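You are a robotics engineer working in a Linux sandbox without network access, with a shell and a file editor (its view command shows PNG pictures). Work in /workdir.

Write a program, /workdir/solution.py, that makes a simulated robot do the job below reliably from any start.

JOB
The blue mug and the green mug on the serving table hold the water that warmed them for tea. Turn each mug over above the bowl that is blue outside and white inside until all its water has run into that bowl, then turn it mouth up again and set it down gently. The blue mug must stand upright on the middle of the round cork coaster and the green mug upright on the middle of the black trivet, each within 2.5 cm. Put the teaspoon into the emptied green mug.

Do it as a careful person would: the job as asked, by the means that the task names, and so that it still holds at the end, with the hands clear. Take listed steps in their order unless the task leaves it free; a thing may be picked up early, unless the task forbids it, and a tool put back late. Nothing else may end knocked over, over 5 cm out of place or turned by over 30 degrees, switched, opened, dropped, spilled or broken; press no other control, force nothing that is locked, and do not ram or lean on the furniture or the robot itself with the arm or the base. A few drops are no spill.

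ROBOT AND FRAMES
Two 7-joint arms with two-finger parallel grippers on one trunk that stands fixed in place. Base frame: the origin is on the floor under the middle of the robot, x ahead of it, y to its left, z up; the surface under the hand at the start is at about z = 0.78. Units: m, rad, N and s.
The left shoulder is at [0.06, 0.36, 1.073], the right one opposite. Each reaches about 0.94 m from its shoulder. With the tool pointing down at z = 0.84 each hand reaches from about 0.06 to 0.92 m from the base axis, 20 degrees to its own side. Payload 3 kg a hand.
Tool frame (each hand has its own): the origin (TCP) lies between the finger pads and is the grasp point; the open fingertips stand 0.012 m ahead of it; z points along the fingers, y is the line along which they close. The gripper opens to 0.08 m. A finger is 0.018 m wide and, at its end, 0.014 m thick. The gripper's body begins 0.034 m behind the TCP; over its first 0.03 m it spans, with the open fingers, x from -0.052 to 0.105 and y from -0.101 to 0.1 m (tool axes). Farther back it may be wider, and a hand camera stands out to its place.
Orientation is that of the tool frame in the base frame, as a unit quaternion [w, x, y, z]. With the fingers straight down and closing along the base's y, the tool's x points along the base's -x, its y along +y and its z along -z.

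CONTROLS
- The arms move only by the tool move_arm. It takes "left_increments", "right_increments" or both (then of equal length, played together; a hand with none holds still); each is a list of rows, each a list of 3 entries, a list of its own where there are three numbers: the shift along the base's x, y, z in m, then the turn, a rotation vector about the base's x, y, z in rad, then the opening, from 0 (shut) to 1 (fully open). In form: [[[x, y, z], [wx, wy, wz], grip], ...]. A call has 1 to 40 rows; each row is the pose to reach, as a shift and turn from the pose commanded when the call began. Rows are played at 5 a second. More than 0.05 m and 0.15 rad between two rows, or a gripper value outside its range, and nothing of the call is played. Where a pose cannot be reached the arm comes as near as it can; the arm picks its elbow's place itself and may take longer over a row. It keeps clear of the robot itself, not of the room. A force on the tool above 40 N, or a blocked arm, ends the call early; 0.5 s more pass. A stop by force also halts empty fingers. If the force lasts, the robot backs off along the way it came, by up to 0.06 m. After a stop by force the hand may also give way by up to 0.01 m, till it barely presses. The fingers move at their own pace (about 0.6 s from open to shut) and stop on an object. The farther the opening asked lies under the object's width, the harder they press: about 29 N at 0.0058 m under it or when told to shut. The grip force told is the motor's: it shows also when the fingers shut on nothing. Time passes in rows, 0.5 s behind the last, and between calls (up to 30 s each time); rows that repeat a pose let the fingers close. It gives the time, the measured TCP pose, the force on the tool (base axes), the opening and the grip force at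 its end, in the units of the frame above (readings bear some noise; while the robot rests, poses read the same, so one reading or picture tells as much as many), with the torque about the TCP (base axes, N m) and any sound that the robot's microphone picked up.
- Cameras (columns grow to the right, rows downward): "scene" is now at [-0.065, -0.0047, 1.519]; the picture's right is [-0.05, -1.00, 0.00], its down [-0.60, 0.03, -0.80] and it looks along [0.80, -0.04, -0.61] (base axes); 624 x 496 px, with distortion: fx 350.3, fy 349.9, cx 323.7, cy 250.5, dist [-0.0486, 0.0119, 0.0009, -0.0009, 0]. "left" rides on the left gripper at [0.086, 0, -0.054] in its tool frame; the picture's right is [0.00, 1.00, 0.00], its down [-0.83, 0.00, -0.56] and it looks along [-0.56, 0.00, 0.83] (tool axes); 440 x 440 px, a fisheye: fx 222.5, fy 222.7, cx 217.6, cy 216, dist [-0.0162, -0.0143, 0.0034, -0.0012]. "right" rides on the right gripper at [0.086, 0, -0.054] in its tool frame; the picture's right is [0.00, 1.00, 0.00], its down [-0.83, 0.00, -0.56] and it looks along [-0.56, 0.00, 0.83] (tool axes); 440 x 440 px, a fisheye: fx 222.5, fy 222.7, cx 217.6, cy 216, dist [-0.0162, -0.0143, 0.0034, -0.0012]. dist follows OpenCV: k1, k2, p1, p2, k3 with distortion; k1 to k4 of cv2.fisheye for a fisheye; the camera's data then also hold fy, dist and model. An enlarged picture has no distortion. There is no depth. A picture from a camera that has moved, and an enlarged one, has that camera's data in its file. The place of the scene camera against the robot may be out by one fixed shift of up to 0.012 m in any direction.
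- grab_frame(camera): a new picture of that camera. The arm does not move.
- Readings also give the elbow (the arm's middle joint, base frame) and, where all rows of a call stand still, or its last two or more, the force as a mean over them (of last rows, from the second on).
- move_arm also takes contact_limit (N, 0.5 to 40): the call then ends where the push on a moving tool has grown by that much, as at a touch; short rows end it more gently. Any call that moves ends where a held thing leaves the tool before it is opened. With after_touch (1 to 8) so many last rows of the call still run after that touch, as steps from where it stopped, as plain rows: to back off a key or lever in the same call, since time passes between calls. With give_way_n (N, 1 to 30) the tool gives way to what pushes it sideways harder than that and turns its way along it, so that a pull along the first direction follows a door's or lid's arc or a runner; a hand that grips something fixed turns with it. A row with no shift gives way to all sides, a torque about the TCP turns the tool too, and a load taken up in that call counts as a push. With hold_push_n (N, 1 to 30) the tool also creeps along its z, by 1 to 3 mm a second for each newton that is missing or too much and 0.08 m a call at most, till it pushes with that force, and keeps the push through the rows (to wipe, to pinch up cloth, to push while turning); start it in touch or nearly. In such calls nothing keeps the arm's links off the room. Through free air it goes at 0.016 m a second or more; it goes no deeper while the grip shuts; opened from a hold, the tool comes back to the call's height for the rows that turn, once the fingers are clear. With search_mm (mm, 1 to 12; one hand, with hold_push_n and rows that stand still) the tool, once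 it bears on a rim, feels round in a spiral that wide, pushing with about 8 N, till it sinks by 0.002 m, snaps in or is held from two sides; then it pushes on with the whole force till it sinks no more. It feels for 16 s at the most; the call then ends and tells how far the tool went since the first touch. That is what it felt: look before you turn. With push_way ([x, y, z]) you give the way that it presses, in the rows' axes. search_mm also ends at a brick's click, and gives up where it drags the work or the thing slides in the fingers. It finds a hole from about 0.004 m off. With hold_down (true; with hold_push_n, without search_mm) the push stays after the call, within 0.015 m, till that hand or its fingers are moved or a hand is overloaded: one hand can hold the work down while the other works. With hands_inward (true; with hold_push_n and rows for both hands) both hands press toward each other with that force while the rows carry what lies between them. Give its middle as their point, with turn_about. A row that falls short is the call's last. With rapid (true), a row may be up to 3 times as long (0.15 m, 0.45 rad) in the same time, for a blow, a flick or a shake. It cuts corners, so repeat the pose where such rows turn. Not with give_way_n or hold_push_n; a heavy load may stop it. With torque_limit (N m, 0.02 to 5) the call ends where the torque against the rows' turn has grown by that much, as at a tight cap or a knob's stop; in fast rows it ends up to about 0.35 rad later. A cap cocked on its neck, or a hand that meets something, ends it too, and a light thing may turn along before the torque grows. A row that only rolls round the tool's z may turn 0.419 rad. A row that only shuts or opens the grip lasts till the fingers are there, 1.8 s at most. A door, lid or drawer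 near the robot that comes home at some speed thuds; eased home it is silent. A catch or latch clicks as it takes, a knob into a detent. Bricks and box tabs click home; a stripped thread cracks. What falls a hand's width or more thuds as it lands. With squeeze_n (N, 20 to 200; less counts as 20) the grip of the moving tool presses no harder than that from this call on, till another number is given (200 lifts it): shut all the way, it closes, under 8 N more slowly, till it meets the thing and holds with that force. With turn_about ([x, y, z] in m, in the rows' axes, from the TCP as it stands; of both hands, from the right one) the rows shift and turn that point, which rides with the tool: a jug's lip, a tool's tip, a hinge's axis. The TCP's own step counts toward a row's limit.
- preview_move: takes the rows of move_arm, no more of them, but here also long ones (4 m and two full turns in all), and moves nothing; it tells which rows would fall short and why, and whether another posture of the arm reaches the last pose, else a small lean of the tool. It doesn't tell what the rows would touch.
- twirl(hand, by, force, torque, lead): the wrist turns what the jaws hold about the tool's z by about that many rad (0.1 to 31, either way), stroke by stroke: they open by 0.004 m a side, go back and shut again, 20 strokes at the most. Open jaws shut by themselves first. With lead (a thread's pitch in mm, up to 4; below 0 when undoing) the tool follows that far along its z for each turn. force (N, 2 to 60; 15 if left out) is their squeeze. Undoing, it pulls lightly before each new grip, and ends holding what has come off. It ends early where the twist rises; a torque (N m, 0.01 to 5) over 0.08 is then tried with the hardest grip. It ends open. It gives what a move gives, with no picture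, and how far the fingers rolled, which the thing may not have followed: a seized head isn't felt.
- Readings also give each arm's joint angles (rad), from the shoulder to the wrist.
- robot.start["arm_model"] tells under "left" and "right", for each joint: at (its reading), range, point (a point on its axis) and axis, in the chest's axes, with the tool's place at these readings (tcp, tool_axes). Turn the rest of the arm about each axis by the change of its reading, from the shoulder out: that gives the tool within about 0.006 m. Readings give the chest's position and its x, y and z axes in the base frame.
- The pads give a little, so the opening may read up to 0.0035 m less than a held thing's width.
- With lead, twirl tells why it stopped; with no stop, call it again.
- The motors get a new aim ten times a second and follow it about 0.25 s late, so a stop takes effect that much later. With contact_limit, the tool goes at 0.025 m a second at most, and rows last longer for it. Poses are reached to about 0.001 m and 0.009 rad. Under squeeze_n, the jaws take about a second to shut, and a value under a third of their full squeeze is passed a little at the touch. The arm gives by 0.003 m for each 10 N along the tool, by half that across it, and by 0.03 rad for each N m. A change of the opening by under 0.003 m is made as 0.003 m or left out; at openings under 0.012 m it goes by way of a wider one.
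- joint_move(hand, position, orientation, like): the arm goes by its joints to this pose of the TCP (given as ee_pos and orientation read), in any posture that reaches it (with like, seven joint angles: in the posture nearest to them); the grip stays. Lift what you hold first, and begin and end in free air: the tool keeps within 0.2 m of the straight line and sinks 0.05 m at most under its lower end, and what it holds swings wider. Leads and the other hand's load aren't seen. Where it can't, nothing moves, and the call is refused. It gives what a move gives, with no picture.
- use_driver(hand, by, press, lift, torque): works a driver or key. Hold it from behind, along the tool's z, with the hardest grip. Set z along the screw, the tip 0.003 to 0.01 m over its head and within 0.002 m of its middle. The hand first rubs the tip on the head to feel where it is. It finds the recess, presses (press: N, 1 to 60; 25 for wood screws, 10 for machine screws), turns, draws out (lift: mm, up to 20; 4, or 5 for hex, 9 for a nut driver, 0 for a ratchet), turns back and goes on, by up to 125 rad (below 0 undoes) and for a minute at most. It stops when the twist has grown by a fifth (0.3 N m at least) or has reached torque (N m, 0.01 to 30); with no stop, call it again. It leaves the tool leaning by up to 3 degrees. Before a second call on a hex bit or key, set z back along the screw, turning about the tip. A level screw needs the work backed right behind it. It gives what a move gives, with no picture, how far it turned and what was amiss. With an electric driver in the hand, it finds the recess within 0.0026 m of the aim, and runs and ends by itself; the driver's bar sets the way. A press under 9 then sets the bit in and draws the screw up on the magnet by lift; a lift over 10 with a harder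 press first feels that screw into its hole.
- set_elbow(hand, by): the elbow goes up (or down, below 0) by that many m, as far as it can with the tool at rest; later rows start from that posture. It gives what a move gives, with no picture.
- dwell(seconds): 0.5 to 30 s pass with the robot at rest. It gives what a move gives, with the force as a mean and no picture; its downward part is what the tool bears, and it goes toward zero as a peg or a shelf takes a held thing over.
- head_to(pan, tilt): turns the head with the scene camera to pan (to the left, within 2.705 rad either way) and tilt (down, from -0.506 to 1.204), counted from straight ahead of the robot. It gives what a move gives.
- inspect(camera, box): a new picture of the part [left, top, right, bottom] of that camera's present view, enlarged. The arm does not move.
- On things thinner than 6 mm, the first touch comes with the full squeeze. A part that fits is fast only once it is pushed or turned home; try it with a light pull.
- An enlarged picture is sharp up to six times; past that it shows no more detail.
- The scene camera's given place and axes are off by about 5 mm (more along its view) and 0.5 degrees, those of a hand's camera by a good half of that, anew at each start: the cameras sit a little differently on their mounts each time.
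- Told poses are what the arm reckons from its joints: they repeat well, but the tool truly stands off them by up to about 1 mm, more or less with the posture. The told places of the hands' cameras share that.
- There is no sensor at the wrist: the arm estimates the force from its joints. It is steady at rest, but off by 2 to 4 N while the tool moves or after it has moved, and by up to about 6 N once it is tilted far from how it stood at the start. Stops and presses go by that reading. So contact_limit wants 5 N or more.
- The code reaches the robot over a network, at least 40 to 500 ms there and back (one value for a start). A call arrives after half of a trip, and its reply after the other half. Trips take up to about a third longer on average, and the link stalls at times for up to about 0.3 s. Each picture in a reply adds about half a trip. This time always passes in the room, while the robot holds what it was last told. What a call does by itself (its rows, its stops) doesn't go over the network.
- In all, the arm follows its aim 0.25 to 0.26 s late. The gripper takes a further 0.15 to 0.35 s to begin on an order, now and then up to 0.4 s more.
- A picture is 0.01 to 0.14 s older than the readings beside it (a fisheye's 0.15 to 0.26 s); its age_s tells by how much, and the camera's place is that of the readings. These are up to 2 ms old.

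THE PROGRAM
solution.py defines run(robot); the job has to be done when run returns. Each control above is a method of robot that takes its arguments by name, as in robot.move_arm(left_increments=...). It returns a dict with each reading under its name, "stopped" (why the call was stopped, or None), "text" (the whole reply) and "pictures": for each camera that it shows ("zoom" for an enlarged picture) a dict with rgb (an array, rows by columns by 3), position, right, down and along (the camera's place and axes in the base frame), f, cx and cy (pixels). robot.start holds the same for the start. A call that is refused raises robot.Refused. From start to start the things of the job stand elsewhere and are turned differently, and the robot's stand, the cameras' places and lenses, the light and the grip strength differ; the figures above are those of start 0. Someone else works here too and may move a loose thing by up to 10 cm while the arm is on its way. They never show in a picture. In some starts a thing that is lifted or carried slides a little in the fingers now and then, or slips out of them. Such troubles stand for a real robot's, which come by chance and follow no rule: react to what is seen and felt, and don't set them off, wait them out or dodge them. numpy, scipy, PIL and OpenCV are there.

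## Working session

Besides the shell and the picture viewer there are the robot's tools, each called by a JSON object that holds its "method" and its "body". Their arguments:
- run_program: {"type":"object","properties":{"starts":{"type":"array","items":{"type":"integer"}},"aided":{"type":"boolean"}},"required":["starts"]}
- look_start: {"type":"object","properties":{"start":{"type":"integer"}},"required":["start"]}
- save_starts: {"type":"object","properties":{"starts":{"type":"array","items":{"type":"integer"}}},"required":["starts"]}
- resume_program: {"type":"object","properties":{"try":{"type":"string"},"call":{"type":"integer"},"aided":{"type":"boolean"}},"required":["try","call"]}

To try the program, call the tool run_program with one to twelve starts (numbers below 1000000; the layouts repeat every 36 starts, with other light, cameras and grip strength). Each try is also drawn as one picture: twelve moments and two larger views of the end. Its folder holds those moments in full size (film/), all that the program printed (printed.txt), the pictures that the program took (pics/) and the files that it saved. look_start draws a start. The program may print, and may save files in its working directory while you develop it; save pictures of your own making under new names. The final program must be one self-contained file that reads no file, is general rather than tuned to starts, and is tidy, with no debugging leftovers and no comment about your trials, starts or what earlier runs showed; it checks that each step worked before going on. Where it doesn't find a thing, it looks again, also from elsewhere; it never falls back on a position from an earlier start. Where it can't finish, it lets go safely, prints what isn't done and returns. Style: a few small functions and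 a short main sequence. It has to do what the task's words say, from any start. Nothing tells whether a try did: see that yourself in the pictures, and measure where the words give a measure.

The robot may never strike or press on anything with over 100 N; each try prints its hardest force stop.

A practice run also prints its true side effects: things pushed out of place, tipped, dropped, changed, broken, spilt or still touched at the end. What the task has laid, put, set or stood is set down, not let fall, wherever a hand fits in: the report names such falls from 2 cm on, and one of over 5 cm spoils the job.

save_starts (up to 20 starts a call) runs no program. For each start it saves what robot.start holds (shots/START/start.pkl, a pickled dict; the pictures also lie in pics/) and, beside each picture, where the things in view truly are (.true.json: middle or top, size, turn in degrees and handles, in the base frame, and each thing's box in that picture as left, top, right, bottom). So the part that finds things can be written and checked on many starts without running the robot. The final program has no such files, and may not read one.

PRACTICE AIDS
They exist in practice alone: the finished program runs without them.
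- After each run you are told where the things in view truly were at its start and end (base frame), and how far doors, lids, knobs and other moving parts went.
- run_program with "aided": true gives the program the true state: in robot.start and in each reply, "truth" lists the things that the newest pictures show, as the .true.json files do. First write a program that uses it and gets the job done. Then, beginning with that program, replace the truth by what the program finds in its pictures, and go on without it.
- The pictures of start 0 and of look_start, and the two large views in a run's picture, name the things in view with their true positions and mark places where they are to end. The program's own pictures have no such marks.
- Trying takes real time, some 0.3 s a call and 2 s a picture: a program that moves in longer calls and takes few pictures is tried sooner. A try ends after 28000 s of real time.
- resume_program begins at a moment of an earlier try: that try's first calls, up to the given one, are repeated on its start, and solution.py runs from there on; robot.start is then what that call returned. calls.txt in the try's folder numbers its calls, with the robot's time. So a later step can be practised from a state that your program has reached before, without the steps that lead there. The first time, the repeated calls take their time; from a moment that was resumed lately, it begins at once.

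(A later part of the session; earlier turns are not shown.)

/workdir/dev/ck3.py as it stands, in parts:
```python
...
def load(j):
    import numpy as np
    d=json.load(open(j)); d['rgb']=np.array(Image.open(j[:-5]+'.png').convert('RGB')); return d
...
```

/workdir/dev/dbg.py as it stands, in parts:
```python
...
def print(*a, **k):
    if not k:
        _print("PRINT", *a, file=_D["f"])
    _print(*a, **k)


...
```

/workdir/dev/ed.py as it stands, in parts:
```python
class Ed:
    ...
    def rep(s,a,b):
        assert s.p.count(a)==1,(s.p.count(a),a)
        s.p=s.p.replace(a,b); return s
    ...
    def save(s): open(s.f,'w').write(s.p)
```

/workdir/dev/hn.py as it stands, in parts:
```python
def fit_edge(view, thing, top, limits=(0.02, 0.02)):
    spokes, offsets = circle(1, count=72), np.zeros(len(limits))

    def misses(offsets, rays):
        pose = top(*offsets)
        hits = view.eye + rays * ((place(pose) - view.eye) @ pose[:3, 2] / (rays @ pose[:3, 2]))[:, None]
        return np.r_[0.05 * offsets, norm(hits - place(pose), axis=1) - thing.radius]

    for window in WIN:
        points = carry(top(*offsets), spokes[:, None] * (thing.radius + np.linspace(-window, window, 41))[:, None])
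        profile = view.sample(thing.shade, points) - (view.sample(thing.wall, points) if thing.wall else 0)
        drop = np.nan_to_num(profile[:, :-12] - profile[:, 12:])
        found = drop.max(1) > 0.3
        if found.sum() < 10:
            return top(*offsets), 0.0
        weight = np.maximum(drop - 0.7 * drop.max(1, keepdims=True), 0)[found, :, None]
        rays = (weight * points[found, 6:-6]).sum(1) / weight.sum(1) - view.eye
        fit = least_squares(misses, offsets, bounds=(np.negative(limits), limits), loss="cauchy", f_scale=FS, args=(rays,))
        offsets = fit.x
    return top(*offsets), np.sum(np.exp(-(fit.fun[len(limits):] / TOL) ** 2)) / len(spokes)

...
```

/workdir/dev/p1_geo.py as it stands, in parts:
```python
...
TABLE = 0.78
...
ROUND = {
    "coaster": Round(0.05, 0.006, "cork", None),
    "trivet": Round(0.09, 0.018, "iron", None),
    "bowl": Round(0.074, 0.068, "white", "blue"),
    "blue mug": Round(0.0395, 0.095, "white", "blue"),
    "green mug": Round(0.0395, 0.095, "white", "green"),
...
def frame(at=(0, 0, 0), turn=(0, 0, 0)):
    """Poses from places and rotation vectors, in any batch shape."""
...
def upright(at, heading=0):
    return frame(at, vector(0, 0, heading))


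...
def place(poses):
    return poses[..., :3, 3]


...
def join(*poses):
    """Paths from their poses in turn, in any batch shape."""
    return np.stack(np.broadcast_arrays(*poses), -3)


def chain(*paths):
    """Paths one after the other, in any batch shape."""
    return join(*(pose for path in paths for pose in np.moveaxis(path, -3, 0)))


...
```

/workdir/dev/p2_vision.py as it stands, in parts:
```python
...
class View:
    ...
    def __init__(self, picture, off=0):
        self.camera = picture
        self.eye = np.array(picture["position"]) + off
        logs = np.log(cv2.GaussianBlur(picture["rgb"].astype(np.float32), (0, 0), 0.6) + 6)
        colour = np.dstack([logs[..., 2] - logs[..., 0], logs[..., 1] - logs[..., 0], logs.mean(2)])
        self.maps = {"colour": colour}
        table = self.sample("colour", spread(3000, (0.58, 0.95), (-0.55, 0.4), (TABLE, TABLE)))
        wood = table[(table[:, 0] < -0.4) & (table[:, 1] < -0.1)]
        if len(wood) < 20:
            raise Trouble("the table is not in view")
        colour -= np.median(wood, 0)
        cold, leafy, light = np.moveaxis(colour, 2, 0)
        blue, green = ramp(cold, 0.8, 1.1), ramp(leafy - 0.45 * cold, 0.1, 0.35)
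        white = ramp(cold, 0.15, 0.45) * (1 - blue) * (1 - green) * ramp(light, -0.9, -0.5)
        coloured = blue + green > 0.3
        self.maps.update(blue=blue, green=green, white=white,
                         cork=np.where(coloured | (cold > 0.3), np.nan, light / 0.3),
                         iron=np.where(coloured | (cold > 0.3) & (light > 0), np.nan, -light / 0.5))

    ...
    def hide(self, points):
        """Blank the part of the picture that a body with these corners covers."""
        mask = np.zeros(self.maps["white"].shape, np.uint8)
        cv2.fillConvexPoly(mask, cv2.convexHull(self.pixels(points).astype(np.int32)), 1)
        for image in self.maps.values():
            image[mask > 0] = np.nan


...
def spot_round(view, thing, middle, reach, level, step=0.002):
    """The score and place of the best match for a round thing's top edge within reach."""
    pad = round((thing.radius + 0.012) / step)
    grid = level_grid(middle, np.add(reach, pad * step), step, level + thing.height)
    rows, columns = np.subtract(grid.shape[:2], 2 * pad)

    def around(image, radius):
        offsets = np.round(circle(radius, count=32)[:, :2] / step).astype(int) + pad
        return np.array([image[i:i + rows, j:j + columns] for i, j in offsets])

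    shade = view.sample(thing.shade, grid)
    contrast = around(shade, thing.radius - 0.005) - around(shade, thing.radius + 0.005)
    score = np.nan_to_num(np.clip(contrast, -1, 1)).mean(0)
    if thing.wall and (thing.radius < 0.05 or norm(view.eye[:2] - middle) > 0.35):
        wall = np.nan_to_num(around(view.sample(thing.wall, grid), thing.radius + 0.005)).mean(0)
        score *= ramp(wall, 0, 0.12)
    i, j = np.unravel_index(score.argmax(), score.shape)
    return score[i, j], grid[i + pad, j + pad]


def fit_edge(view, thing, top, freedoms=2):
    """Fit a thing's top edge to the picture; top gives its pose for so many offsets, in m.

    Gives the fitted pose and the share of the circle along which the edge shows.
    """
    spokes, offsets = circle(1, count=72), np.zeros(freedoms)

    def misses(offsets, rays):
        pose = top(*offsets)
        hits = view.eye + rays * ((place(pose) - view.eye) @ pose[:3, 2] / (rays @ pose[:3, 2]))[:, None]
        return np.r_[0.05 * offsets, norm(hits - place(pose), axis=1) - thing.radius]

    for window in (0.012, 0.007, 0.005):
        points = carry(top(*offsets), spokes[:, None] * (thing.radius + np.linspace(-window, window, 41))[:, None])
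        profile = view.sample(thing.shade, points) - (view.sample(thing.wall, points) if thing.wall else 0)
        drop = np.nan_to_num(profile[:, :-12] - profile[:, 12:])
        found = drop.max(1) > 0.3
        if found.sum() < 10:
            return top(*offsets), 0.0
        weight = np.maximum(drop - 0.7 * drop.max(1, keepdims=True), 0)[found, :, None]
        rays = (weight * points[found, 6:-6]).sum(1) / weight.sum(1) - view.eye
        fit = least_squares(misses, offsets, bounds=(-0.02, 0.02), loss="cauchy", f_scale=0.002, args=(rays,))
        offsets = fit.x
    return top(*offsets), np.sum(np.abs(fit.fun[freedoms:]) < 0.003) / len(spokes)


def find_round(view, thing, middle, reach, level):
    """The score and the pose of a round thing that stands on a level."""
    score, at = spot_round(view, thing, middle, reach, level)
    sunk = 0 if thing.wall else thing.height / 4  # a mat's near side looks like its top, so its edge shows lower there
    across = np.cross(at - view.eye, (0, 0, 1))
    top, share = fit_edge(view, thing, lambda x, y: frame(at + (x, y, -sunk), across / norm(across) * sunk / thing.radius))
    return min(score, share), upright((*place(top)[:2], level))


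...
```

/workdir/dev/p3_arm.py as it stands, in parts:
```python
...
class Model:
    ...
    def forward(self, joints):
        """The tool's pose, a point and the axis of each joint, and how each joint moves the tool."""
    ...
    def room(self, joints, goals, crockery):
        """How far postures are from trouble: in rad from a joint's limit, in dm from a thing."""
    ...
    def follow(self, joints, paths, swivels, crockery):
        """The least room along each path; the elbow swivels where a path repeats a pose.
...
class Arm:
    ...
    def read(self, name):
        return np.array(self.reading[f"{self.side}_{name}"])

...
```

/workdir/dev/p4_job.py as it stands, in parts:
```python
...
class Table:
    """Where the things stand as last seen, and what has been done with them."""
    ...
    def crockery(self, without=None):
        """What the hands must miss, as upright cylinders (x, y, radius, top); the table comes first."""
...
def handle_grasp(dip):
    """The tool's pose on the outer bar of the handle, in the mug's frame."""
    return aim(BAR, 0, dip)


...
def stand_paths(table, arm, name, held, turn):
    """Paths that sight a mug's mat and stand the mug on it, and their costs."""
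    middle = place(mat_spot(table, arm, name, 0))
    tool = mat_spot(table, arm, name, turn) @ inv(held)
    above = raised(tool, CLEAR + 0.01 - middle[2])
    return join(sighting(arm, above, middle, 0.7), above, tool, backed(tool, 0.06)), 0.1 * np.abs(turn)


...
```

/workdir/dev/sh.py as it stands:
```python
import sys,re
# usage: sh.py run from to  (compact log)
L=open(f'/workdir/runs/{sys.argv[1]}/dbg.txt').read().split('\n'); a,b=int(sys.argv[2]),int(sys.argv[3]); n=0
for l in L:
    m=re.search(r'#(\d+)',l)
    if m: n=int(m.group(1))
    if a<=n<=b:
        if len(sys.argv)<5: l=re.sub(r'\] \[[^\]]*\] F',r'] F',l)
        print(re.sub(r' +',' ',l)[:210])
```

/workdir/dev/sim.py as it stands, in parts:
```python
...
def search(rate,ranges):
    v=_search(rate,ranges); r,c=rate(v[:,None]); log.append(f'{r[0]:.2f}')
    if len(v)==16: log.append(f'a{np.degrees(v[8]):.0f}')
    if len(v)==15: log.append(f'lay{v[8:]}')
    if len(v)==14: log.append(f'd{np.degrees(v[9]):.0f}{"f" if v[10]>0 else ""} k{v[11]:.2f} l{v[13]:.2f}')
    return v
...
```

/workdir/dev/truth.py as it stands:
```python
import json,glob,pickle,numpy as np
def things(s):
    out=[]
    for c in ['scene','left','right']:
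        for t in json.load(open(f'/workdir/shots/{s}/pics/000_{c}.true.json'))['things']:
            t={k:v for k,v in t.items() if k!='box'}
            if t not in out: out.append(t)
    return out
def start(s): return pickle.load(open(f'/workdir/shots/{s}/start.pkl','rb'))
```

```bash
cd /workdir/dev; python3 sh.py 023_start10 33 999 | grep -v "joint" | awk '!/find/ || $4>0.42' | cut -c1-150 | head -110
```

```text
 #33 88s move_ l 4 [0.558 0.264 0.852] F [ 1.4 0.2 -2. ] op 0.0139 39.4 
 #34 90s move_ l 17 [0.559 0.264 0.842] F [0.9 0.6 0. ] op 0.0139 40.1 STOP stopped in row 8 (left hand): the force on the tool changed by as much as 
 #35 92s move_ l 4 [0.559 0.264 0.842] F [1.2 0.2 1.3] op 0.0439 0.0 
 #36 94s move_ l 7 [0.515 0.264 0.883] F [1.7 0.6 1.1] op 0.0439 0.1 
 #37 96s move_ l 9 [0.514 0.264 1.08 ] F [1.3 0.4 0.4] op 0.0439 0.0 
 #43 find trivet 0.57 [1.094 0.338 0.78 ] h 0 err [424. 685.5 -9. ] yaw -2.0 tilt 0 z [0.78, 0.798]
 #43 find trivet 0.57 [1.094 0.339 0.78 ] h 0 err [423.8 685.6 -9. ] yaw -2.0 tilt 0 z [0.78, 0.798]
 #43 find trivet 0.75 [ 0.663 -0.357 0.78 ] h 0 err [ -6.8 -10.3 -9. ] yaw -2.0 tilt 0 z [0.78, 0.798]
 #43 find bowl 0.90 [0.838 0.164 0.78 ] h 0 err [ -8.9 -12.7 -34. ] yaw -113.0 tilt 0 z [0.78, 0.848]
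 #43 find bowl 0.90 [0.838 0.164 0.78 ] h 0 err [ -8.9 -12.6 -34. ] yaw -113.0 tilt 0 z [0.78, 0.848]
 #43 find blue mug 0.98 [0.625 0.25 0.786] h 0 err [ -4.3 -11.7 -47. ] yaw 178.0 tilt 0 z [0.786, 0.881]
 #43 find blue mug 0.98 [0.625 0.25 0.786] h 0 err [ -4.4 -11.7 -47. ] yaw 178.0 tilt 0 z [0.786, 0.881]
 #43 find green mug 1.00 [ 0.643 -0.106 0.78 ] h 0 err [ -2.8 -9.7 -47. ] yaw 180.0 tilt 0 z [0.78, 0.875]
 #43 find green mug 0.99 [ 0.643 -0.106 0.78 ] h 0 err [ -2.7 -9.6 -47. ] yaw 180.0 tilt 0 z [0.78, 0.875]
 #43 find teaspoon 0.85 [0.594 0.128 0.78 ] h 36 err [-2. -9. -7.] yaw 38.0 tilt 0 z [0.78, 0.794]
 #43 find teaspoon 0.84 [0.594 0.128 0.78 ] h 36 err [-2. -9. -7.] yaw 38.0 tilt 0 z [0.78, 0.794]
SURVEY unseen [] ['blue mug 2', 'green mug 252']
 plan room 0.22 cost -0.16 [ 0.026 0.577 -0.691 0.308 1.094 2.75 0.502 2.57 0.024]
 #45 122s move_ r 6 [ 0.529 -0.106 0.968] F [2. 2.8 0.4] op 0.0441 0.0 
 #46 find green mug 1.00 [ 0.645 -0.097 0.78 ] h 0 err [ -1.5 -0.6 -47. ] yaw 180.0 tilt 0 z [0.78, 0.875]
 look green mug off 9.2 heading -0.4
 #47 125s move_ r 9 [ 0.54 -0.096 0.857] F [ 3.1 2.6 -0.7] op 0.0441 0.0 
 #48 find green mug 0.89 [ 0.645 -0.097 0.78 ] h 0 err [ -1.4 -1.2 -47. ] yaw 180.0 tilt 0 z [0.78, 0.875]
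 look green mug off 0.6 heading -0.7
 #49 128s move_ r 12 [ 0.574 -0.096 0.835] F [ 2.3 0.5 -0.2] op 0.0441 0.0 
 #50 131s move_ r 4 [ 0.574 -0.096 0.835] F [ 2.4 1. -0.6] op 0.0139 40.2 
 #51 134s move_ r 12 [ 0.574 -0.096 0.945] F [ 0.9 1.6 -4.4] op 0.0139 39.8 
 #52 held green mug [-9.393 0.657 92.284] dip 32.6 tilt 0 h -1 err [ 1.1 -0.8 -2.6] yaw 180.0 tilt 0 z [0.889, 0.985]
 #53 138s move_ r 16 [0.755 0.114 0.943] F [ 2.6 2.2 -3.4] op 0.0139 40.4 
 plan room 0.20 cost -0.18 [ 0.161 -0.874 0.45 2.564 2.755 0.143 2.676 0.019]
 #55 146s move_ r 11 [0.746 0.1 0.954] F [ 2.2 -0.1 -3.6] op 0.0139 40.2 
 #56 held green mug [-9.57 0.9 91.916] dip 32.6 tilt 19 h -0 err [ 1.2 -0.8 -2.3] yaw 180.0 tilt 19 z [0.885, 1.005]
 #56 find bowl 0.65 [0.844 0.178 0.78 ] h 0 err [ -2.6 0.6 -34. ] yaw -113.0 tilt 0 z [0.78, 0.848]
 look bowl off 14.6 heading 0.0
 #57 152s move_ r 24 [0.796 0.084 0.959] F [ 2.5 1.4 -4.3] op 0.0139 39.9 
 #58 157s move_ r 23 [0.759 0.138 0.987] F [ 2.7 -0.3 -3.5] op 0.0139 39.9 
 #60 166s move_ r 28 [0.754 0.143 0.942] F [ 3.6 1.6 -3.1] op 0.0139 40.0 
 #61 held green mug [-9.326 0.476 91.852] dip 32.5 tilt 0 h -15 err [ 1. -0.5 -1.5] yaw 165.0 tilt 1 z [0.886, 0.982]
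PRINT Trying to empty the green mug and stand it on the trivet: the arm has no room for that.
 #62 174s move_ r 21 [ 0.573 -0.096 0.858] F [ 0.6 1.6 -3.1] op 0.0139 40.3 
 #63 175s move_ r 4 [ 0.571 -0.097 0.847] F [ 1.6 1.8 -2. ] op 0.0139 40.6 
 #64 178s move_ r 17 [ 0.572 -0.096 0.835] F [ 2.7 1.1 -3.5] op 0.0139 40.1 STOP stopped in row 10 (right hand): the force on the tool changed by as m
 #65 180s move_ r 4 [ 0.573 -0.096 0.835] F [ 2.7 0.9 -0.7] op 0.0439 0.1 
 #66 182s move_ r 7 [ 0.522 -0.096 0.867] F [ 2.6 1.8 -2.1] op 0.0439 0.1 
 #67 183s move_ r 4 [ 0.522 -0.095 0.867] F [ 2.3 2. -2.1] op 0.0439 0.0 
 #68 185s move_ r 7 [ 0.471 -0.095 0.899] F [3.1 0.7 0.2] op 0.0439 0.1 
 #69 188s move_ r 9 [ 0.471 -0.095 1.08 ] F [ 3.1 2. -0.2] op 0.0439 0.1 
 #75 find trivet 0.57 [1.094 0.339 0.78 ] h 0 err [424. 685.7 -9. ] yaw -2.0 tilt 0 z [0.78, 0.798]
 #75 find trivet 0.57 [1.094 0.339 0.78 ] h 0 err [423.9 685.6 -9. ] yaw -2.0 tilt 0 z [0.78, 0.798]
 #75 find trivet 0.75 [ 0.663 -0.357 0.78 ] h 0 err [ -7. -10.2 -9. ] yaw -2.0 tilt 0 z [0.78, 0.798]
 #75 find bowl 0.90 [0.838 0.164 0.78 ] h 0 err [ -8.9 -12.6 -34. ] yaw -113.0 tilt 0 z [0.78, 0.848]
 #75 find bowl 0.90 [0.838 0.164 0.78 ] h 0 err [ -8.9 -12.6 -34. ] yaw -113.0 tilt 0 z [0.78, 0.848]
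 #75 find blue mug 0.98 [0.625 0.25 0.786] h 0 err [ -4.3 -11.7 -47. ] yaw 178.0 tilt 0 z [0.786, 0.881]
 #75 find blue mug 0.98 [0.625 0.25 0.786] h 0 err [ -4.4 -11.7 -47. ] yaw 178.0 tilt 0 z [0.786, 0.881]
 #75 find green mug 1.00 [ 0.642 -0.106 0.78 ] h 0 err [ -2.4 -9.9 -47. ] yaw -180.0 tilt 0 z [0.78, 0.875]
 #75 find green mug 1.00 [ 0.642 -0.106 0.78 ] h 0 err [ -2.4 -9.9 -47. ] yaw -180.0 tilt 0 z [0.78, 0.875]
 #75 find teaspoon 0.85 [0.594 0.128 0.78 ] h 36 err [-2. -9. -7.] yaw 38.0 tilt 0 z [0.78, 0.794]
 #75 find teaspoon 0.84 [0.594 0.128 0.78 ] h 36 err [-2. -9. -7.] yaw 38.0 tilt 0 z [0.78, 0.794]
SURVEY unseen [] ['blue mug 2', 'green mug 252']
 plan room 0.36 cost 0.03 [-0.002 0.605 -0.318]
 #77 210s move_ r 6 [ 0.527 -0.104 0.968] F [ 2.6 1.7 -0.7] op 0.0439 0.0 
 #78 find green mug 1.00 [ 0.642 -0.097 0.78 ] h 0 err [ -1.6 -0.7 -47. ] yaw -180.0 tilt 0 z [0.78, 0.875]
 look green mug off 9.3 heading -0.0
 #79 213s move_ r 9 [ 0.539 -0.097 0.858] F [ 2.8 1.6 -0.3] op 0.0439 0.1 
 #80 find green mug 0.90 [ 0.643 -0.098 0.78 ] h 0 err [ -0.9 -1.9 -47. ] yaw -180.0 tilt 0 z [0.78, 0.875]
 look green mug off 1.4 heading -0.5
 #81 216s move_ r 12 [ 0.574 -0.097 0.836] F [1.3 1.6 0.6] op 0.0439 0.1 
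 #82 218s move_ r 4 [ 0.573 -0.097 0.836] F [1.4 3.4 1.1] op 0.0139 39.7 
 #83 221s move_ r 12 [ 0.573 -0.098 0.945] F [ 2. 2.9 -2.3] op 0.0139 40.3 
 #84 held green mug [-6.721 0.632 92.275] dip 34.7 tilt 0 h -1 err [ 1.1 -0.9 -1.8] yaw -180.0 tilt 0 z [0.889, 0.984]
 plan room 0.35 cost 0.03 [-0.003 -0.306]
 #85 224s move_ r 7 [ 0.653 -0.217 0.953] F [ 2.1 0.1 -2.6] op 0.0139 40.3 
 #86 held green mug [-4.955 0.304 94.967] dip 36.5 tilt 2 h -17 err [ 2.2 -1.7 -2.7] yaw 164.0 tilt 0 z [0.897, 0.992]
 #86 find trivet 0.54 [ 0.668 -0.346 0.78 ] h 0 err [-1.7 1.2 -9. ] yaw -2.0 tilt 0 z [0.78, 0.798]
 look trivet off 12.6 heading 0.0
 #87 227s move_ r 12 [ 0.598 -0.324 0.879] F [ 1.6 -0.8 -2.4] op 0.0139 40.2 
 #88 held green mug [-5.771 0.171 93.824] dip 35.6 tilt 1 h -16 err [ 1.7 -0.7 -3.4] yaw 164.0 tilt 2 z [0.819, 0.918]
 #89 229s move_ r 4 [ 0.598 -0.325 0.868] F [ 3. 1.7 -3.1] op 0.0139 40.0 
 #90 232s move_ r 17 [ 0.598 -0.325 0.855] F [ 1.6 2.4 -3.3] op 0.0139 40.0 STOP stopped in row 10 (right hand): the force on the tool changed by as m
 #91 233s move_ r 4 [ 0.598 -0.325 0.855] F [ 1.5 2.8 -1.6] op 0.0439 0.1 
 #92 235s move_ r 7 [ 0.551 -0.312 0.889] F [2.9 0.3 1. ] op 0.0439 0.1 
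 #93 238s move_ r 9 [ 0.551 -0.312 1.081] F [ 2.4 0.1 -0.9] op 0.0439 0.0 
 #99 find trivet 0.57 [1.094 0.339 0.78 ] h 0 err [424.1 685.7 -9. ] yaw -3.0 tilt 0 z [0.78, 0.798]
 #99 find trivet 0.57 [1.094 0.339 0.78 ] h 0 err [423.9 685.7 -9. ] yaw -3.0 tilt 0 z [0.78, 0.798]
 #99 find trivet 0.68 [ 0.661 -0.357 0.78 ] h 0 err [ -8.7 -10.1 -9. ] yaw -3.0 tilt 0 z [0.78, 0.798]
 #99 find bowl 0.90 [0.838 0.164 0.78 ] h 0 err [ -8.9 -12.6 -34. ] yaw -113.0 tilt 0 z [0.78, 0.848]
 #99 find bowl 0.90 [0.838 0.164 0.78 ] h 0 err [ -8.9 -12.6 -34. ] yaw -113.0 tilt 0 z [0.78, 0.848]
 #99 find blue mug 0.98 [0.625 0.25 0.786] h 0 err [ -4.3 -11.7 -47. ] yaw 178.0 tilt 0 z [0.786, 0.881]
 #99 find blue mug 0.98 [0.625 0.25 0.786] h 0 err [ -4.4 -11.7 -47. ] yaw 178.0 tilt 0 z [0.786, 0.881]
 #99 find green mug 0.99 [ 0.666 -0.355 0.798] h 0 err [ -0.2 -10.1 -47. ] yaw 164.0 tilt 0 z [0.798, 0.893]
 #99 find green mug 1.00 [ 0.666 -0.355 0.798] h 0 err [ -0.2 -10. -47. ] yaw 164.0 tilt 0 z [0.798, 0.893]
 #99 find teaspoon 0.85 [0.594 0.128 0.78 ] h 36 err [-2. -9. -7.] yaw 38.0 tilt 0 z [0.78, 0.794]
 #99 find teaspoon 0.83 [0.594 0.128 0.78 ] h 36 err [-2. -9. -7.] yaw 38.0 tilt 0 z [0.78, 0.794]
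SURVEY unseen [] ['blue mug 2', 'green mug 5']
 plan room 0.36 cost 0.04 [-0.107 -0.034 1.132 -0.723 -0.01 -1.265 0.254]
 #104 264s move_ r 8 [0.521 0.075 0.912] F [-0.1 0.7 -0.5] op 0.0439 0.0 
 #105 find teaspoon 0.58 [0.6 0.14 0.78] h 40 err [ 4. 3. -7.] yaw 38.0 tilt 0 z [0.78, 0.794]
 look teaspoon off 13.4 heading 40.0
 #106 267s move_ r 8 [0.561 0.107 0.833] F [ 1. 0.5 -0.2] op 0.0439 0.1 
 #107 find teaspoon 0.61 [0.632 0.096 0.78 ] h 32 err [ 5. 1. -7.] yaw 33.0 tilt 18 z [0.776, 0.799]
 look teaspoon off 54.4 heading 32.0
PRINT Trying to put the teaspoon into the green mug: the teaspoon is not where the hand was going.
 #108 269s move_ r 4 [0.561 0.108 0.833] F [ 0.9 0.6 -0.4] op 0.0439 0.0 
 #109 271s move_ r 7 [0.541 0.091 0.887] F [ 1.1 1.8 -0.2] op 0.0439 0.1 
 #110 274s move_ r 9 [0.541 0.092 1.079] F [ 0.7 0.8 -1.1] op 0.0439 0.1 
 #116 find trivet 0.57 [1.094 0.338 0.78 ] h 0 err [423.9 685. -9. ] yaw -3.0 tilt 0 z [0.78, 0.798]
 #116 find trivet 0.57 [1.094 0.339 0.78 ] h 0 err [423.9 685.6 -9. ] yaw -3.0 tilt 0 z [0.78, 0.798]
 #116 find trivet 0.69 [ 0.661 -0.357 0.78 ] h 0 err [ -8.6 -10.1 -9. ] yaw -3.0 tilt 0 z [0.78, 0.798]
 #116 find bowl 0.89 [0.838 0.164 0.78 ] h 0 err [ -8.8 -12.6 -34. ] yaw -113.0 tilt 0 z [0.78, 0.848]
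 #116 find bowl 0.90 [0.838 0.164 0.78 ] h 0 err [ -8.9 -12.6 -34. ] yaw -113.0 tilt 0 z [0.78, 0.848]
```

```bash
cd /workdir/dev; python3 sh.py 023_start21 172 999 | grep -v "joint\|move_" | awk '!/find/ || ($4>0.28 && /teaspoon/)' | cut -c1-150 | head -40; python3 sh.py 023_start11 140 999 | grep -v "joint\|move_" | awk '!/find/ || ($4>0.46)' | cut -c1-150 | head -24; python3 sh.py 023_start10 60 61 j
```

```text
 #172 find teaspoon 0.53 [1.048 0.3 0.78 ] h -92 err [360. 364. -7.] yaw 51.0 tilt 18 z [0.776, 0.799]
 #172 find teaspoon 0.79 [ 0.67 -0.054 0.78 ] h 48 err [-18. 10. -7.] yaw 51.0 tilt 18 z [0.776, 0.799]
 #172 find teaspoon 0.79 [ 0.67 -0.054 0.78 ] h 48 err [-18. 10. -7.] yaw 51.0 tilt 18 z [0.776, 0.799]
SURVEY unseen ['coaster'] ['blue mug 23', 'green mug 1']
 plan room 0.35 cost 0.05 [ 0.451 -0.033 1.147 -0.123 -0.001 -1.26 0.261]
 #184 find teaspoon 0.65 [ 0.69 -0.062 0.78 ] h 48 err [ 2. 2. -7.] yaw 51.0 tilt 18 z [0.776, 0.799]
 look teaspoon off 21.5 heading 48.0
 #186 find teaspoon 0.54 [ 0.688 -0.062 0.78 ] h 48 err [ 0. 2. -7.] yaw 51.0 tilt 18 z [0.776, 0.799]
 look teaspoon off 2.0 heading 48.0
 plan room 0.35 cost 0.00 [ 0. -1.088 0.26 ]
 #191 held teaspoon [23.973 0. 27.984] dip 65.7 tilt 0 h -62 err [-0.6 -1.2 0.6] yaw -59.0 tilt 21 z [0.993, 1.018]
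 look green mug off 21.6 heading -15.7
 changed 0.013666666666666667
 #205 find teaspoon 0.53 [1.048 0.3 0.78 ] h -92 err [367. 645. -87.] yaw -59.0 tilt 65 z [0.8, 0.935]
 #205 find teaspoon 0.51 [1.048 0.3 0.78 ] h -92 err [367. 645. -87.] yaw -59.0 tilt 65 z [0.8, 0.935]
 #205 find teaspoon 0.42 [0.988 0.022 0.78 ] h -4 err [307. 367. -87.] yaw -59.0 tilt 65 z [0.8, 0.935]
SURVEY unseen ['coaster'] ['blue mug 23', 'green mug 2']
PRINT Trying to put the teaspoon into the green mug: neither arm can take the teaspoon where it has to go.
 #219 find teaspoon 0.53 [1.048 0.3 0.78 ] h -92 err [367. 645. -87.] yaw -59.0 tilt 65 z [0.8, 0.935]
 #219 find teaspoon 0.50 [1.048 0.298 0.78 ] h -92 err [367. 643. -87.] yaw -59.0 tilt 65 z [0.8, 0.935]
 #219 find teaspoon 0.42 [0.986 0.022 0.78 ] h -4 err [305. 367. -87.] yaw -59.0 tilt 65 z [0.8, 0.935]
SURVEY unseen ['coaster'] ['blue mug 23', 'green mug 2']
PRINT Trying to put the teaspoon into the green mug: neither arm can take the teaspoon where it has to go.
 #233 find teaspoon 0.53 [1.048 0.298 0.78 ] h -92 err [367. 643. -87.] yaw -59.0 tilt 65 z [0.8, 0.935]
 #233 find teaspoon 0.51 [1.048 0.3 0.78 ] h -92 err [367. 645. -87.] yaw -59.0 tilt 65 z [0.8, 0.935]
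 #233 find teaspoon 0.42 [0.988 0.022 0.78 ] h -4 err [307. 367. -87.] yaw -59.0 tilt 65 z [0.8, 0.935]
SURVEY unseen ['coaster'] ['blue mug 23', 'green mug 2']
PRINT Trying to put the teaspoon into the green mug: neither arm can take the teaspoon where it has to go.
 #247 find teaspoon 0.53 [1.048 0.3 0.78 ] h -92 err [367. 645. -87.] yaw -59.0 tilt 65 z [0.8, 0.935]
 #247 find teaspoon 0.50 [1.048 0.3 0.78 ] h -92 err [367. 645. -87.] yaw -59.0 tilt 65 z [0.8, 0.935]
 #247 find teaspoon 0.42 [0.986 0.022 0.78 ] h -4 err [305. 367. -87.] yaw -59.0 tilt 65 z [0.8, 0.935]
SURVEY unseen ['coaster'] ['blue mug 23', 'green mug 2']
PRINT Trying to put the teaspoon into the green mug: neither arm can take the teaspoon where it has to go.
 #261 find teaspoon 0.52 [1.048 0.3 0.78 ] h -92 err [367. 645. -87.] yaw -59.0 tilt 65 z [0.8, 0.935]
 #261 find teaspoon 0.50 [1.048 0.3 0.78 ] h -92 err [367. 645. -87.] yaw -59.0 tilt 65 z [0.8, 0.935]
 #261 find teaspoon 0.42 [0.986 0.022 0.78 ] h -4 err [305. 367. -87.] yaw -59.0 tilt 65 z [0.8, 0.935]
SURVEY unseen ['coaster'] ['blue mug 23', 'green mug 2']
PRINT Not done: empty the blue mug and stand it on the coaster; put the teaspoon into the green mug.

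 #140 held green mug [ 8.491 0.014 89. ] dip 44.6 tilt 0 h -7 err [ 1.5 -0.3 -1.3] yaw 173.0 tilt 0 z [0.896, 0.992]
 #140 find trivet 0.62 [ 0.644 -0.43 0.78 ] h 0 err [ 0.9 -0.7 -9. ] yaw 175.0 tilt 0 z [0.78, 0.798]
 look trivet off 20.4 heading 0.0
 #142 held green mug [ 9.204 0.356 89.735] dip 45.2 tilt 1 h -9 err [ 2.9 -0.2 -1.6] yaw 171.0 tilt 0 z [0.819, 0.915]
 #153 find coaster 0.85 [0.727 0.405 0.78 ] h 0 err [-8.9 5.4 -3. ] yaw -88.0 tilt 0 z [0.78, 0.786]
 #153 find trivet 0.55 [1.095 0.309 0.78 ] h 0 err [452.4 738.5 -9. ] yaw 175.0 tilt 0 z [0.78, 0.798]
 #153 find trivet 0.56 [1.096 0.31 0.78 ] h 0 err [452.6 738.9 -9. ] yaw 175.0 tilt 0 z [0.78, 0.798]
 #153 find trivet 0.76 [ 0.627 -0.418 0.78 ] h 0 err [-16.4 11. -9. ] yaw 175.0 tilt 0 z [0.78, 0.798]
 #153 find bowl 0.93 [0.74 0.211 0.78 ] h 0 err [ -9.7 5.6 -34. ] yaw -23.0 tilt 0 z [0.78, 0.848]
 #153 find bowl 0.93 [0.74 0.211 0.78 ] h 0 err [ -9.8 5.6 -34. ] yaw -23.0 tilt 0 z [0.78, 0.848]
 #153 find blue mug -0.00 [0.91 0.099 0.78 ] h 0 err [ 53.9 40.6 -31. ] yaw 128.0 tilt 89 z [0.749, 0.872]
 #153 find blue mug -0.00 [0.91 0.099 0.78 ] h 0 err [ 53.9 40.6 -31. ] yaw 128.0 tilt 89 z [0.749, 0.872]
 #153 find blue mug 0.00 [0.91 0.099 0.78 ] h 0 err [ 53.9 40.6 -31. ] yaw 128.0 tilt 89 z [0.749, 0.872]
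 #153 find green mug 1.00 [ 0.631 -0.417 0.798] h 0 err [-10.3 11.4 -47. ] yaw 172.0 tilt 0 z [0.798, 0.893]
 #153 find teaspoon 0.53 [1.018 0.3 0.78 ] h -92 err [278. 259. -7.] yaw -129.0 tilt 0 z [0.78, 0.794]
 #153 find teaspoon 0.52 [1.016 0.294 0.78 ] h -92 err [276. 253. -7.] yaw -129.0 tilt 0 z [0.78, 0.794]
 #156 find blue mug 0.30 [0.756 0.085 0.78 ] h 0 err [-100.4 26.1 -31. ] yaw 128.0 tilt 89 z [0.749, 0.872]
 #156 find blue mug 0.00 [0.91 0.107 0.78 ] h 0 err [ 54.4 48.6 -31. ] yaw 128.0 tilt 89 z [0.749, 0.872]
 #159 find blue mug 0.43 [ 0.776 -0.011 0.78 ] h 0 err [-79.8 -69.4 -31. ] yaw 128.0 tilt 89 z [0.749, 0.872]
 #159 find blue mug -0.00 [0.91 0.099 0.78 ] h 0 err [ 53.9 40.6 -31. ] yaw 128.0 tilt 89 z [0.749, 0.872]
SURVEY unseen ['blue mug'] ['blue mug 349', 'green mug 4']
PRINT Trying to put the teaspoon into the green mug: neither arm can take the teaspoon where it has to go.
 #167 find coaster 0.85 [0.727 0.405 0.78 ] h 0 err [-8.9 5.4 -3. ] yaw -88.0 tilt 0 z [0.78, 0.786]
 #167 find trivet 0.55 [1.096 0.31 0.78 ] h 0 err [452.5 738.9 -9. ] yaw 175.0 tilt 0 z [0.78, 0.798]
 #60 166s move_ r 28 [0.754 0.143 0.942] [ 0.46 1.08 0.54 1.03 -1.65 1.08 -1.37] F [ 3.6 1.6 -3.1] op 0.0139 40.0 
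 #61 held green mug [-9.326 0.476 91.852] dip 32.5 tilt 0 h -15 err [ 1. -0.5 -1.5] yaw 165.0 tilt 1 z [0.886, 0.982]
PRINT Trying to empty the green mug and stand it on the trivet: the arm has no room for that.
```

```bash
cd /workdir/dev; cat > d1.py <<'EOF'
import pickle
exec(''.join(open('/workdir/dev/'+f).read() for f in ['p1_geo.py','p2_vision.py','p3_arm.py','p4_job.py']))
from truth import start
np.set_printoptions(precision=2,suppress=True,linewidth=200)
L=pickle.load(open('layouts.pkl','rb'))
for k in L[0]:
    a=np.array([L[s][k][0] if k=='spoon' else L[s][k] for s in range(36)]); print(k,a.min(0),a.max(0))
class R: start=start(10)
T=Table(R); A=T.arms[1]
for n in ROUND: T.poses[n]=upright((*L[10][n],TABLE))
T.poses['blue mug']=upright((.625,.25,.786))
q=np.array([[0.46,1.08,0.54,1.03,-1.65,1.08,-1.37]]); here=A.model.forward(q)[0]; print(place(here))
held=inv(handle_grasp(.57)); C=T.crockery(without='green mug')
print(A.model.room(q,here,C))
for sw in (-1.5,-1,-.5,0,.5,1,1.5):
    turn=np.linspace(-1.2,1.2,7); P=chain(here,here,stand_paths(T,A,'green mug',held,turn)[0])
    print(sw,[A.model.follow(q,P[:,:k],np.full(7,sw),C).max().round(2) for k in range(2,7)],A.model.follow(q,P,np.full(7,sw),C[:1]).max())
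print(A.model.low,A.model.high)
EOF
python3 d1.py
```

```text
blue mug [0.7  0.13] [0.98 0.5 ]
green mug [ 0.62 -0.28] [0.81 0.05]
bowl [ 0.69 -0.12] [0.95 0.22]
coaster [0.6  0.14] [0.89 0.47]
trivet [ 0.62 -0.54] [ 0.78 -0.18]
spoon [ 0.59 -0.15] [0.88 0.17]
[[0.75 0.14 0.94]]
[0.02]
-1.5 [np.float64(0.02), np.float64(0.02), np.float64(0.02), np.float64(0.02), np.float64(0.02)] 0.017125893982254947
-1 [np.float64(0.02), np.float64(0.02), np.float64(0.02), np.float64(0.02), np.float64(0.02)] 0.017125893982254947
-0.5 [np.float64(0.02), np.float64(0.02), np.float64(0.02), np.float64(0.02), np.float64(0.02)] 0.017125893982254947
0 [np.float64(0.02), np.float64(0.02), np.float64(0.02), np.float64(0.02), np.float64(0.02)] 0.017125893982254392
0.5 [np.float64(-0.09), np.float64(-0.19), np.float64(-0.29), np.float64(-0.39), np.float64(-0.49)] -0.4887381150300678
1 [np.float64(-0.2), np.float64(-0.3), np.float64(-0.4), np.float64(-0.5), np.float64(-0.6)] -0.5965938533410288
1.5 [np.float64(-0.3), np.float64(-0.4), np.float64(-0.5), np.float64(-0.6), np.float64(-0.7)] -0.7048244753797174
[-2.86 -1.73 -2.86  0.5  -2.86 -0.58 -3.65] [2.86 1.73 2.86 3.04 2.86 3.12 2.08]
```

```bash
cd /workdir/runs; grep -H "look .* off" */dbg.txt | awk '{for(i=1;i<=NF;i++) if($i=="off" && $(i+1)>30) print}' | cut -c1-120; ls 023_start10; cat 023_start10/printed.txt | head -20; python3 - <<'EOF'
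import pickle,glob,numpy as np
for f in sorted(glob.glob('/workdir/runs/0*/log.pkl')):
    try: L=pickle.load(open(f,'rb'))
    except Exception as e: continue
    seen={}
    for e in L:
        if len(e)!=8: continue
        for t in e[6]:
            if 'centre' in t and t['name']!='mug':
                k=t['name']; c=np.array(t['centre'])
                seen.setdefault(k,[]).append((e[0],c))
    out=[]
    for k,v in seen.items():
        if k.split()[-1] in('coaster','trivet','bowl') and k!='sugar bowl':
            d=[(n,round(float(np.linalg.norm(c-v[0][1])),3)) for n,c in v if np.linalg.norm(c-v[0][1])>.01]
            if d: out.append((k,d[0]))
    print(f[14:-8],out)
EOF
```

```text
012_start2/dbg.txt:  look teaspoon off 142.6 heading -56.0
012_start2/dbg.txt:  look teaspoon off 146.3 heading -56.0
012_start2/dbg.txt:  look teaspoon off 142.6 heading -56.0
012_start2/dbg.txt:  look teaspoon off 142.6 heading -56.0
012_start2/dbg.txt:  look teaspoon off 140.8 heading -56.0
012_start2/dbg.txt:  look teaspoon off 142.6 heading -56.0
012_start3/dbg.txt:  look green mug off 247.2 heading 170.3
018_start3/dbg.txt:  look teaspoon off 87.1 heading 44.0
023_start10/dbg.txt:  look teaspoon off 54.4 heading 32.0
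023_start8/dbg.txt:  look blue mug off 213.7 heading 146.3
calls.txt
dbg.txt
film
film.png
log.pkl
pics
printed.txt
solution.py
Trying to empty the green mug and stand it on the trivet: the arm has no room for that.
Trying to put the teaspoon into the green mug: the teaspoon is not where the hand was going.
Done.
008_start0 []
009_start0 []
012_start1 []
012_start2 []
012_start24 []
012_start3 []
018_start1 []
018_start24 []
018_start3 []
018_start40 []
023_start10 []
023_start11 []
023_start21 []
023_start5 []
023_start6 []
023_start7 []
023_start8 []
023_start9 []
```

```bash
cd /workdir/dev; mkdir -p bak; cp p*_*.py bak/; cat ed.py; python3 - <<'EOF'
from ed import Ed
e=Ed('p2_vision.py')
e.rep('''cork=np.where(coloured | (cold > 0.3), np.nan, light / 0.3),''','''cork=np.where(coloured | (cold > 0.5), np.nan, (light - cold) / 0.25),''')
e.rep('''    score = np.nan_to_num(np.clip(contrast, -1, 1)).mean(0)
''','''    score = np.nan_to_num(np.clip(contrast, -1, 1) - 0.25).mean(0) / 0.75
''')
e.rep('''def fit_edge(view, thing, top, freedoms=2):
    """Fit a thing's top edge to the picture; top gives its pose for so many offsets, in m.
''','''def fit_edge(view, thing, top, limits):
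    """Fit a thing's top edge to the picture; top gives its pose for offsets within these limits, in m.
''')
e.rep("np.zeros(freedoms)","np.zeros(len(limits))")
e.rep('''        fit = least_squares(misses, offsets, bounds=(-0.02, 0.02), loss="cauchy", f_scale=0.002, args=(rays,))
''','''        fit = least_squares(misses, offsets, bounds=(-limits, limits), loss="cauchy", f_scale=0.001, args=(rays,))
''')
e.rep("np.sum(np.abs(fit.fun[freedoms:]) < 0.003) / len(spokes)","np.sum(np.exp(-(fit.fun[len(limits):] / 0.002) ** 2)) / len(spokes)")
e.rep('''    top, share = fit_edge(view, thing, lambda x, y: frame(at + (x, y, -sunk), across / norm(across) * sunk / thing.radius))
''','''    slant = across / norm(across) * sunk / thing.radius
    top, share = fit_edge(view, thing, lambda x, y: frame(at + (x, y, -sunk), slant), np.full(2, 0.02))
''')
e.save()
EOF
cat > sc.py <<'EOF'
import pickle,sys,glob,json,re
from PIL import Image
import numpy as np
def mod(d):
    g={}; exec(''.join(open(f'/workdir/dev/{d}'+f).read() for f in ['p1_geo.py','p2_vision.py']),g); return g
O,N=mod('bak/'),mod('')
def load(j):
    d=json.load(open(j)); d['rgb']=np.array(Image.open(j[:-5]+'.png').convert('RGB')); return d
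np.set_printoptions(precision=2,suppress=True,linewidth=220)
R={}
def both(kind,name,pics,mid,reach,level,hide=None):
    r=[]
    for g in(O,N):
        vs=[g['View'](p) for p in pics]
        if hide is not None:
            for v in vs: v.hide(hide)
        T=g['ROUND'][name]
        sc,p=max((g['find_round'](v,T,mid,reach,level) for v in vs),key=lambda m:m[0]); at=p[:3,3]
        sp=max(g['spot_round'](v,T,mid,reach,level)[0] for v in vs)
        for v in vs: v.hide(at+g['circle'](T.radius+.012,T.height))
        r+=[sc,sp,max(g['find_round'](v,T,mid,reach,level)[0] for v in vs),*at[:2]]
    R.setdefault((kind,name),[]).append([*r[:3],*r[5:8],np.hypot(r[3]-r[8],r[4]-r[9])*100])
for d in sorted(glob.glob('/workdir/runs/0*/dbg.txt')):
    d=d[:-8]; zs=sorted(glob.glob(d+'/pics/*_zoom.json'))[:3]; T=open(d+'/dbg.txt').read()
    if len(zs)==3 and sys.argv[1]=='z':
        for name in N['ROUND']: both('head',name,[load(z) for z in zs],*N['TABLE_TOP'],.78)
    if sys.argv[1]=='h':
      try: L=pickle.load(open(d+'/log.pkl','rb'))
      except Exception: continue
      for e in L:
        if len(e)!=8 or e[1]!='held': continue
        n,_,held,tool,b,new,truth,pic=e
        m=re.search(rf'#{n} find ([a-z ]+) \S+ \[([^\]]*)\]',T)
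        if m:
            at=np.array(m.group(2).split(),float)
            both('hand',m[1],[pic[1]],at[:2],.14,at[2],N['carry'](tool@new,N['MUG_OUTLINE'] if 'mug' in held else N['SPOON_OUTLINE']))
for k,v in R.items():
    v=np.array(v); print(k,len(v),'old true/spot/false | new true/spot/false | cm'); print(np.percentile(v,[0,10,50,100],0))
EOF
export OMP_NUM_THREADS=1 OPENBLAS_NUM_THREADS=1; (python3 sc.py z > o1 2>&1 & python3 sc.py h > o2 2>&1; wait); cat o1 o2
```

```text
class Ed:
    def __init__(s,f): s.f='/workdir/dev/'+f; s.p=open(s.f).read()
    def rep(s,a,b):
        assert s.p.count(a)==1,(s.p.count(a),a)
        s.p=s.p.replace(a,b); return s
    def between(s,a,b,new):
        i=s.p.index(a); j=s.p.index(b,i) if b else len(s.p); s.p=s.p[:i]+new+s.p[j:]; return s
    def save(s): open(s.f,'w').write(s.p)
('head', 'coaster') 16 old true/spot/false | new true/spot/false | cm
[[0.83 0.85 0.19 0.57 0.72 0.18 0.01]
 [0.86 0.86 0.25 0.62 0.79 0.21 0.01]
 [0.92 0.92 0.31 0.67 0.87 0.24 0.11]
 [0.96 0.96 0.36 0.87 0.93 0.29 0.33]]
('head', 'trivet') 16 old true/spot/false | new true/spot/false | cm
[[0.64 0.64 0.19 0.45 0.52 0.14 0.01]
 [0.7  0.7  0.24 0.53 0.6  0.16 0.02]
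 [0.8  0.8  0.28 0.61 0.74 0.22 0.09]
 [0.9  0.91 0.58 0.68 0.88 0.49 0.23]]
('head', 'bowl') 16 old true/spot/false | new true/spot/false | cm
[[0.67 0.74 0.15 0.51 0.66 0.   0.  ]
 [0.77 0.77 0.18 0.56 0.69 0.01 0.01]
 [0.85 0.85 0.21 0.78 0.79 0.06 0.01]
 [0.94 0.94 0.25 0.88 0.91 0.14 0.11]]
('head', 'blue mug') 16 old true/spot/false | new true/spot/false | cm
[[0.53 0.54 0.24 0.39 0.39 0.02 0.01]
 [0.78 0.78 0.24 0.61 0.7  0.04 0.01]
 [0.96 0.96 0.25 0.69 0.95 0.08 0.03]
 [0.98 0.98 0.71 0.87 0.98 0.62 0.1 ]]
('head', 'green mug') 16 old true/spot/false | new true/spot/false | cm
[[0.57 0.64 0.19 0.49 0.51 0.02 0.  ]
 [0.76 0.76 0.19 0.68 0.68 0.08 0.  ]
 [0.9  0.9  0.21 0.81 0.87 0.13 0.01]
 [1.   1.   0.28 0.98 1.   0.17 0.05]]
('hand', 'bowl') 39 old true/spot/false | new true/spot/false | cm
[[0.46 0.46 0.   0.35 0.39 0.   0.  ]
 [0.47 0.48 0.07 0.38 0.42 0.   0.  ]
 [0.54 0.55 0.19 0.44 0.51 0.1  0.02]
 [0.64 0.65 0.33 0.61 0.62 0.22 0.11]]
('hand', 'coaster') 14 old true/spot/false | new true/spot/false | cm
[[0.28 0.28 0.   0.71 0.75 0.11 0.01]
 [0.32 0.32 0.   0.74 0.78 0.12 0.02]
 [0.45 0.45 0.09 0.79 0.83 0.18 0.04]
 [0.74 0.74 0.15 0.87 0.91 0.21 0.1 ]]
('hand', 'trivet') 13 old true/spot/false | new true/spot/false | cm
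[[0.51 0.51 0.   0.43 0.48 0.   0.01]
 [0.54 0.54 0.   0.51 0.51 0.   0.01]
 [0.61 0.61 0.   0.53 0.59 0.   0.02]
 [0.71 0.74 0.16 0.66 0.71 0.1  0.06]]
('hand', 'green mug') 14 old true/spot/false | new true/spot/false | cm
[[0.32 0.32 0.11 0.09 0.09 0.   0.  ]
 [0.36 0.36 0.13 0.14 0.14 0.02 0.  ]
 [0.43 0.43 0.17 0.23 0.23 0.05 0.  ]
 [1.   1.   0.26 0.9  1.   0.08 0.07]]
```

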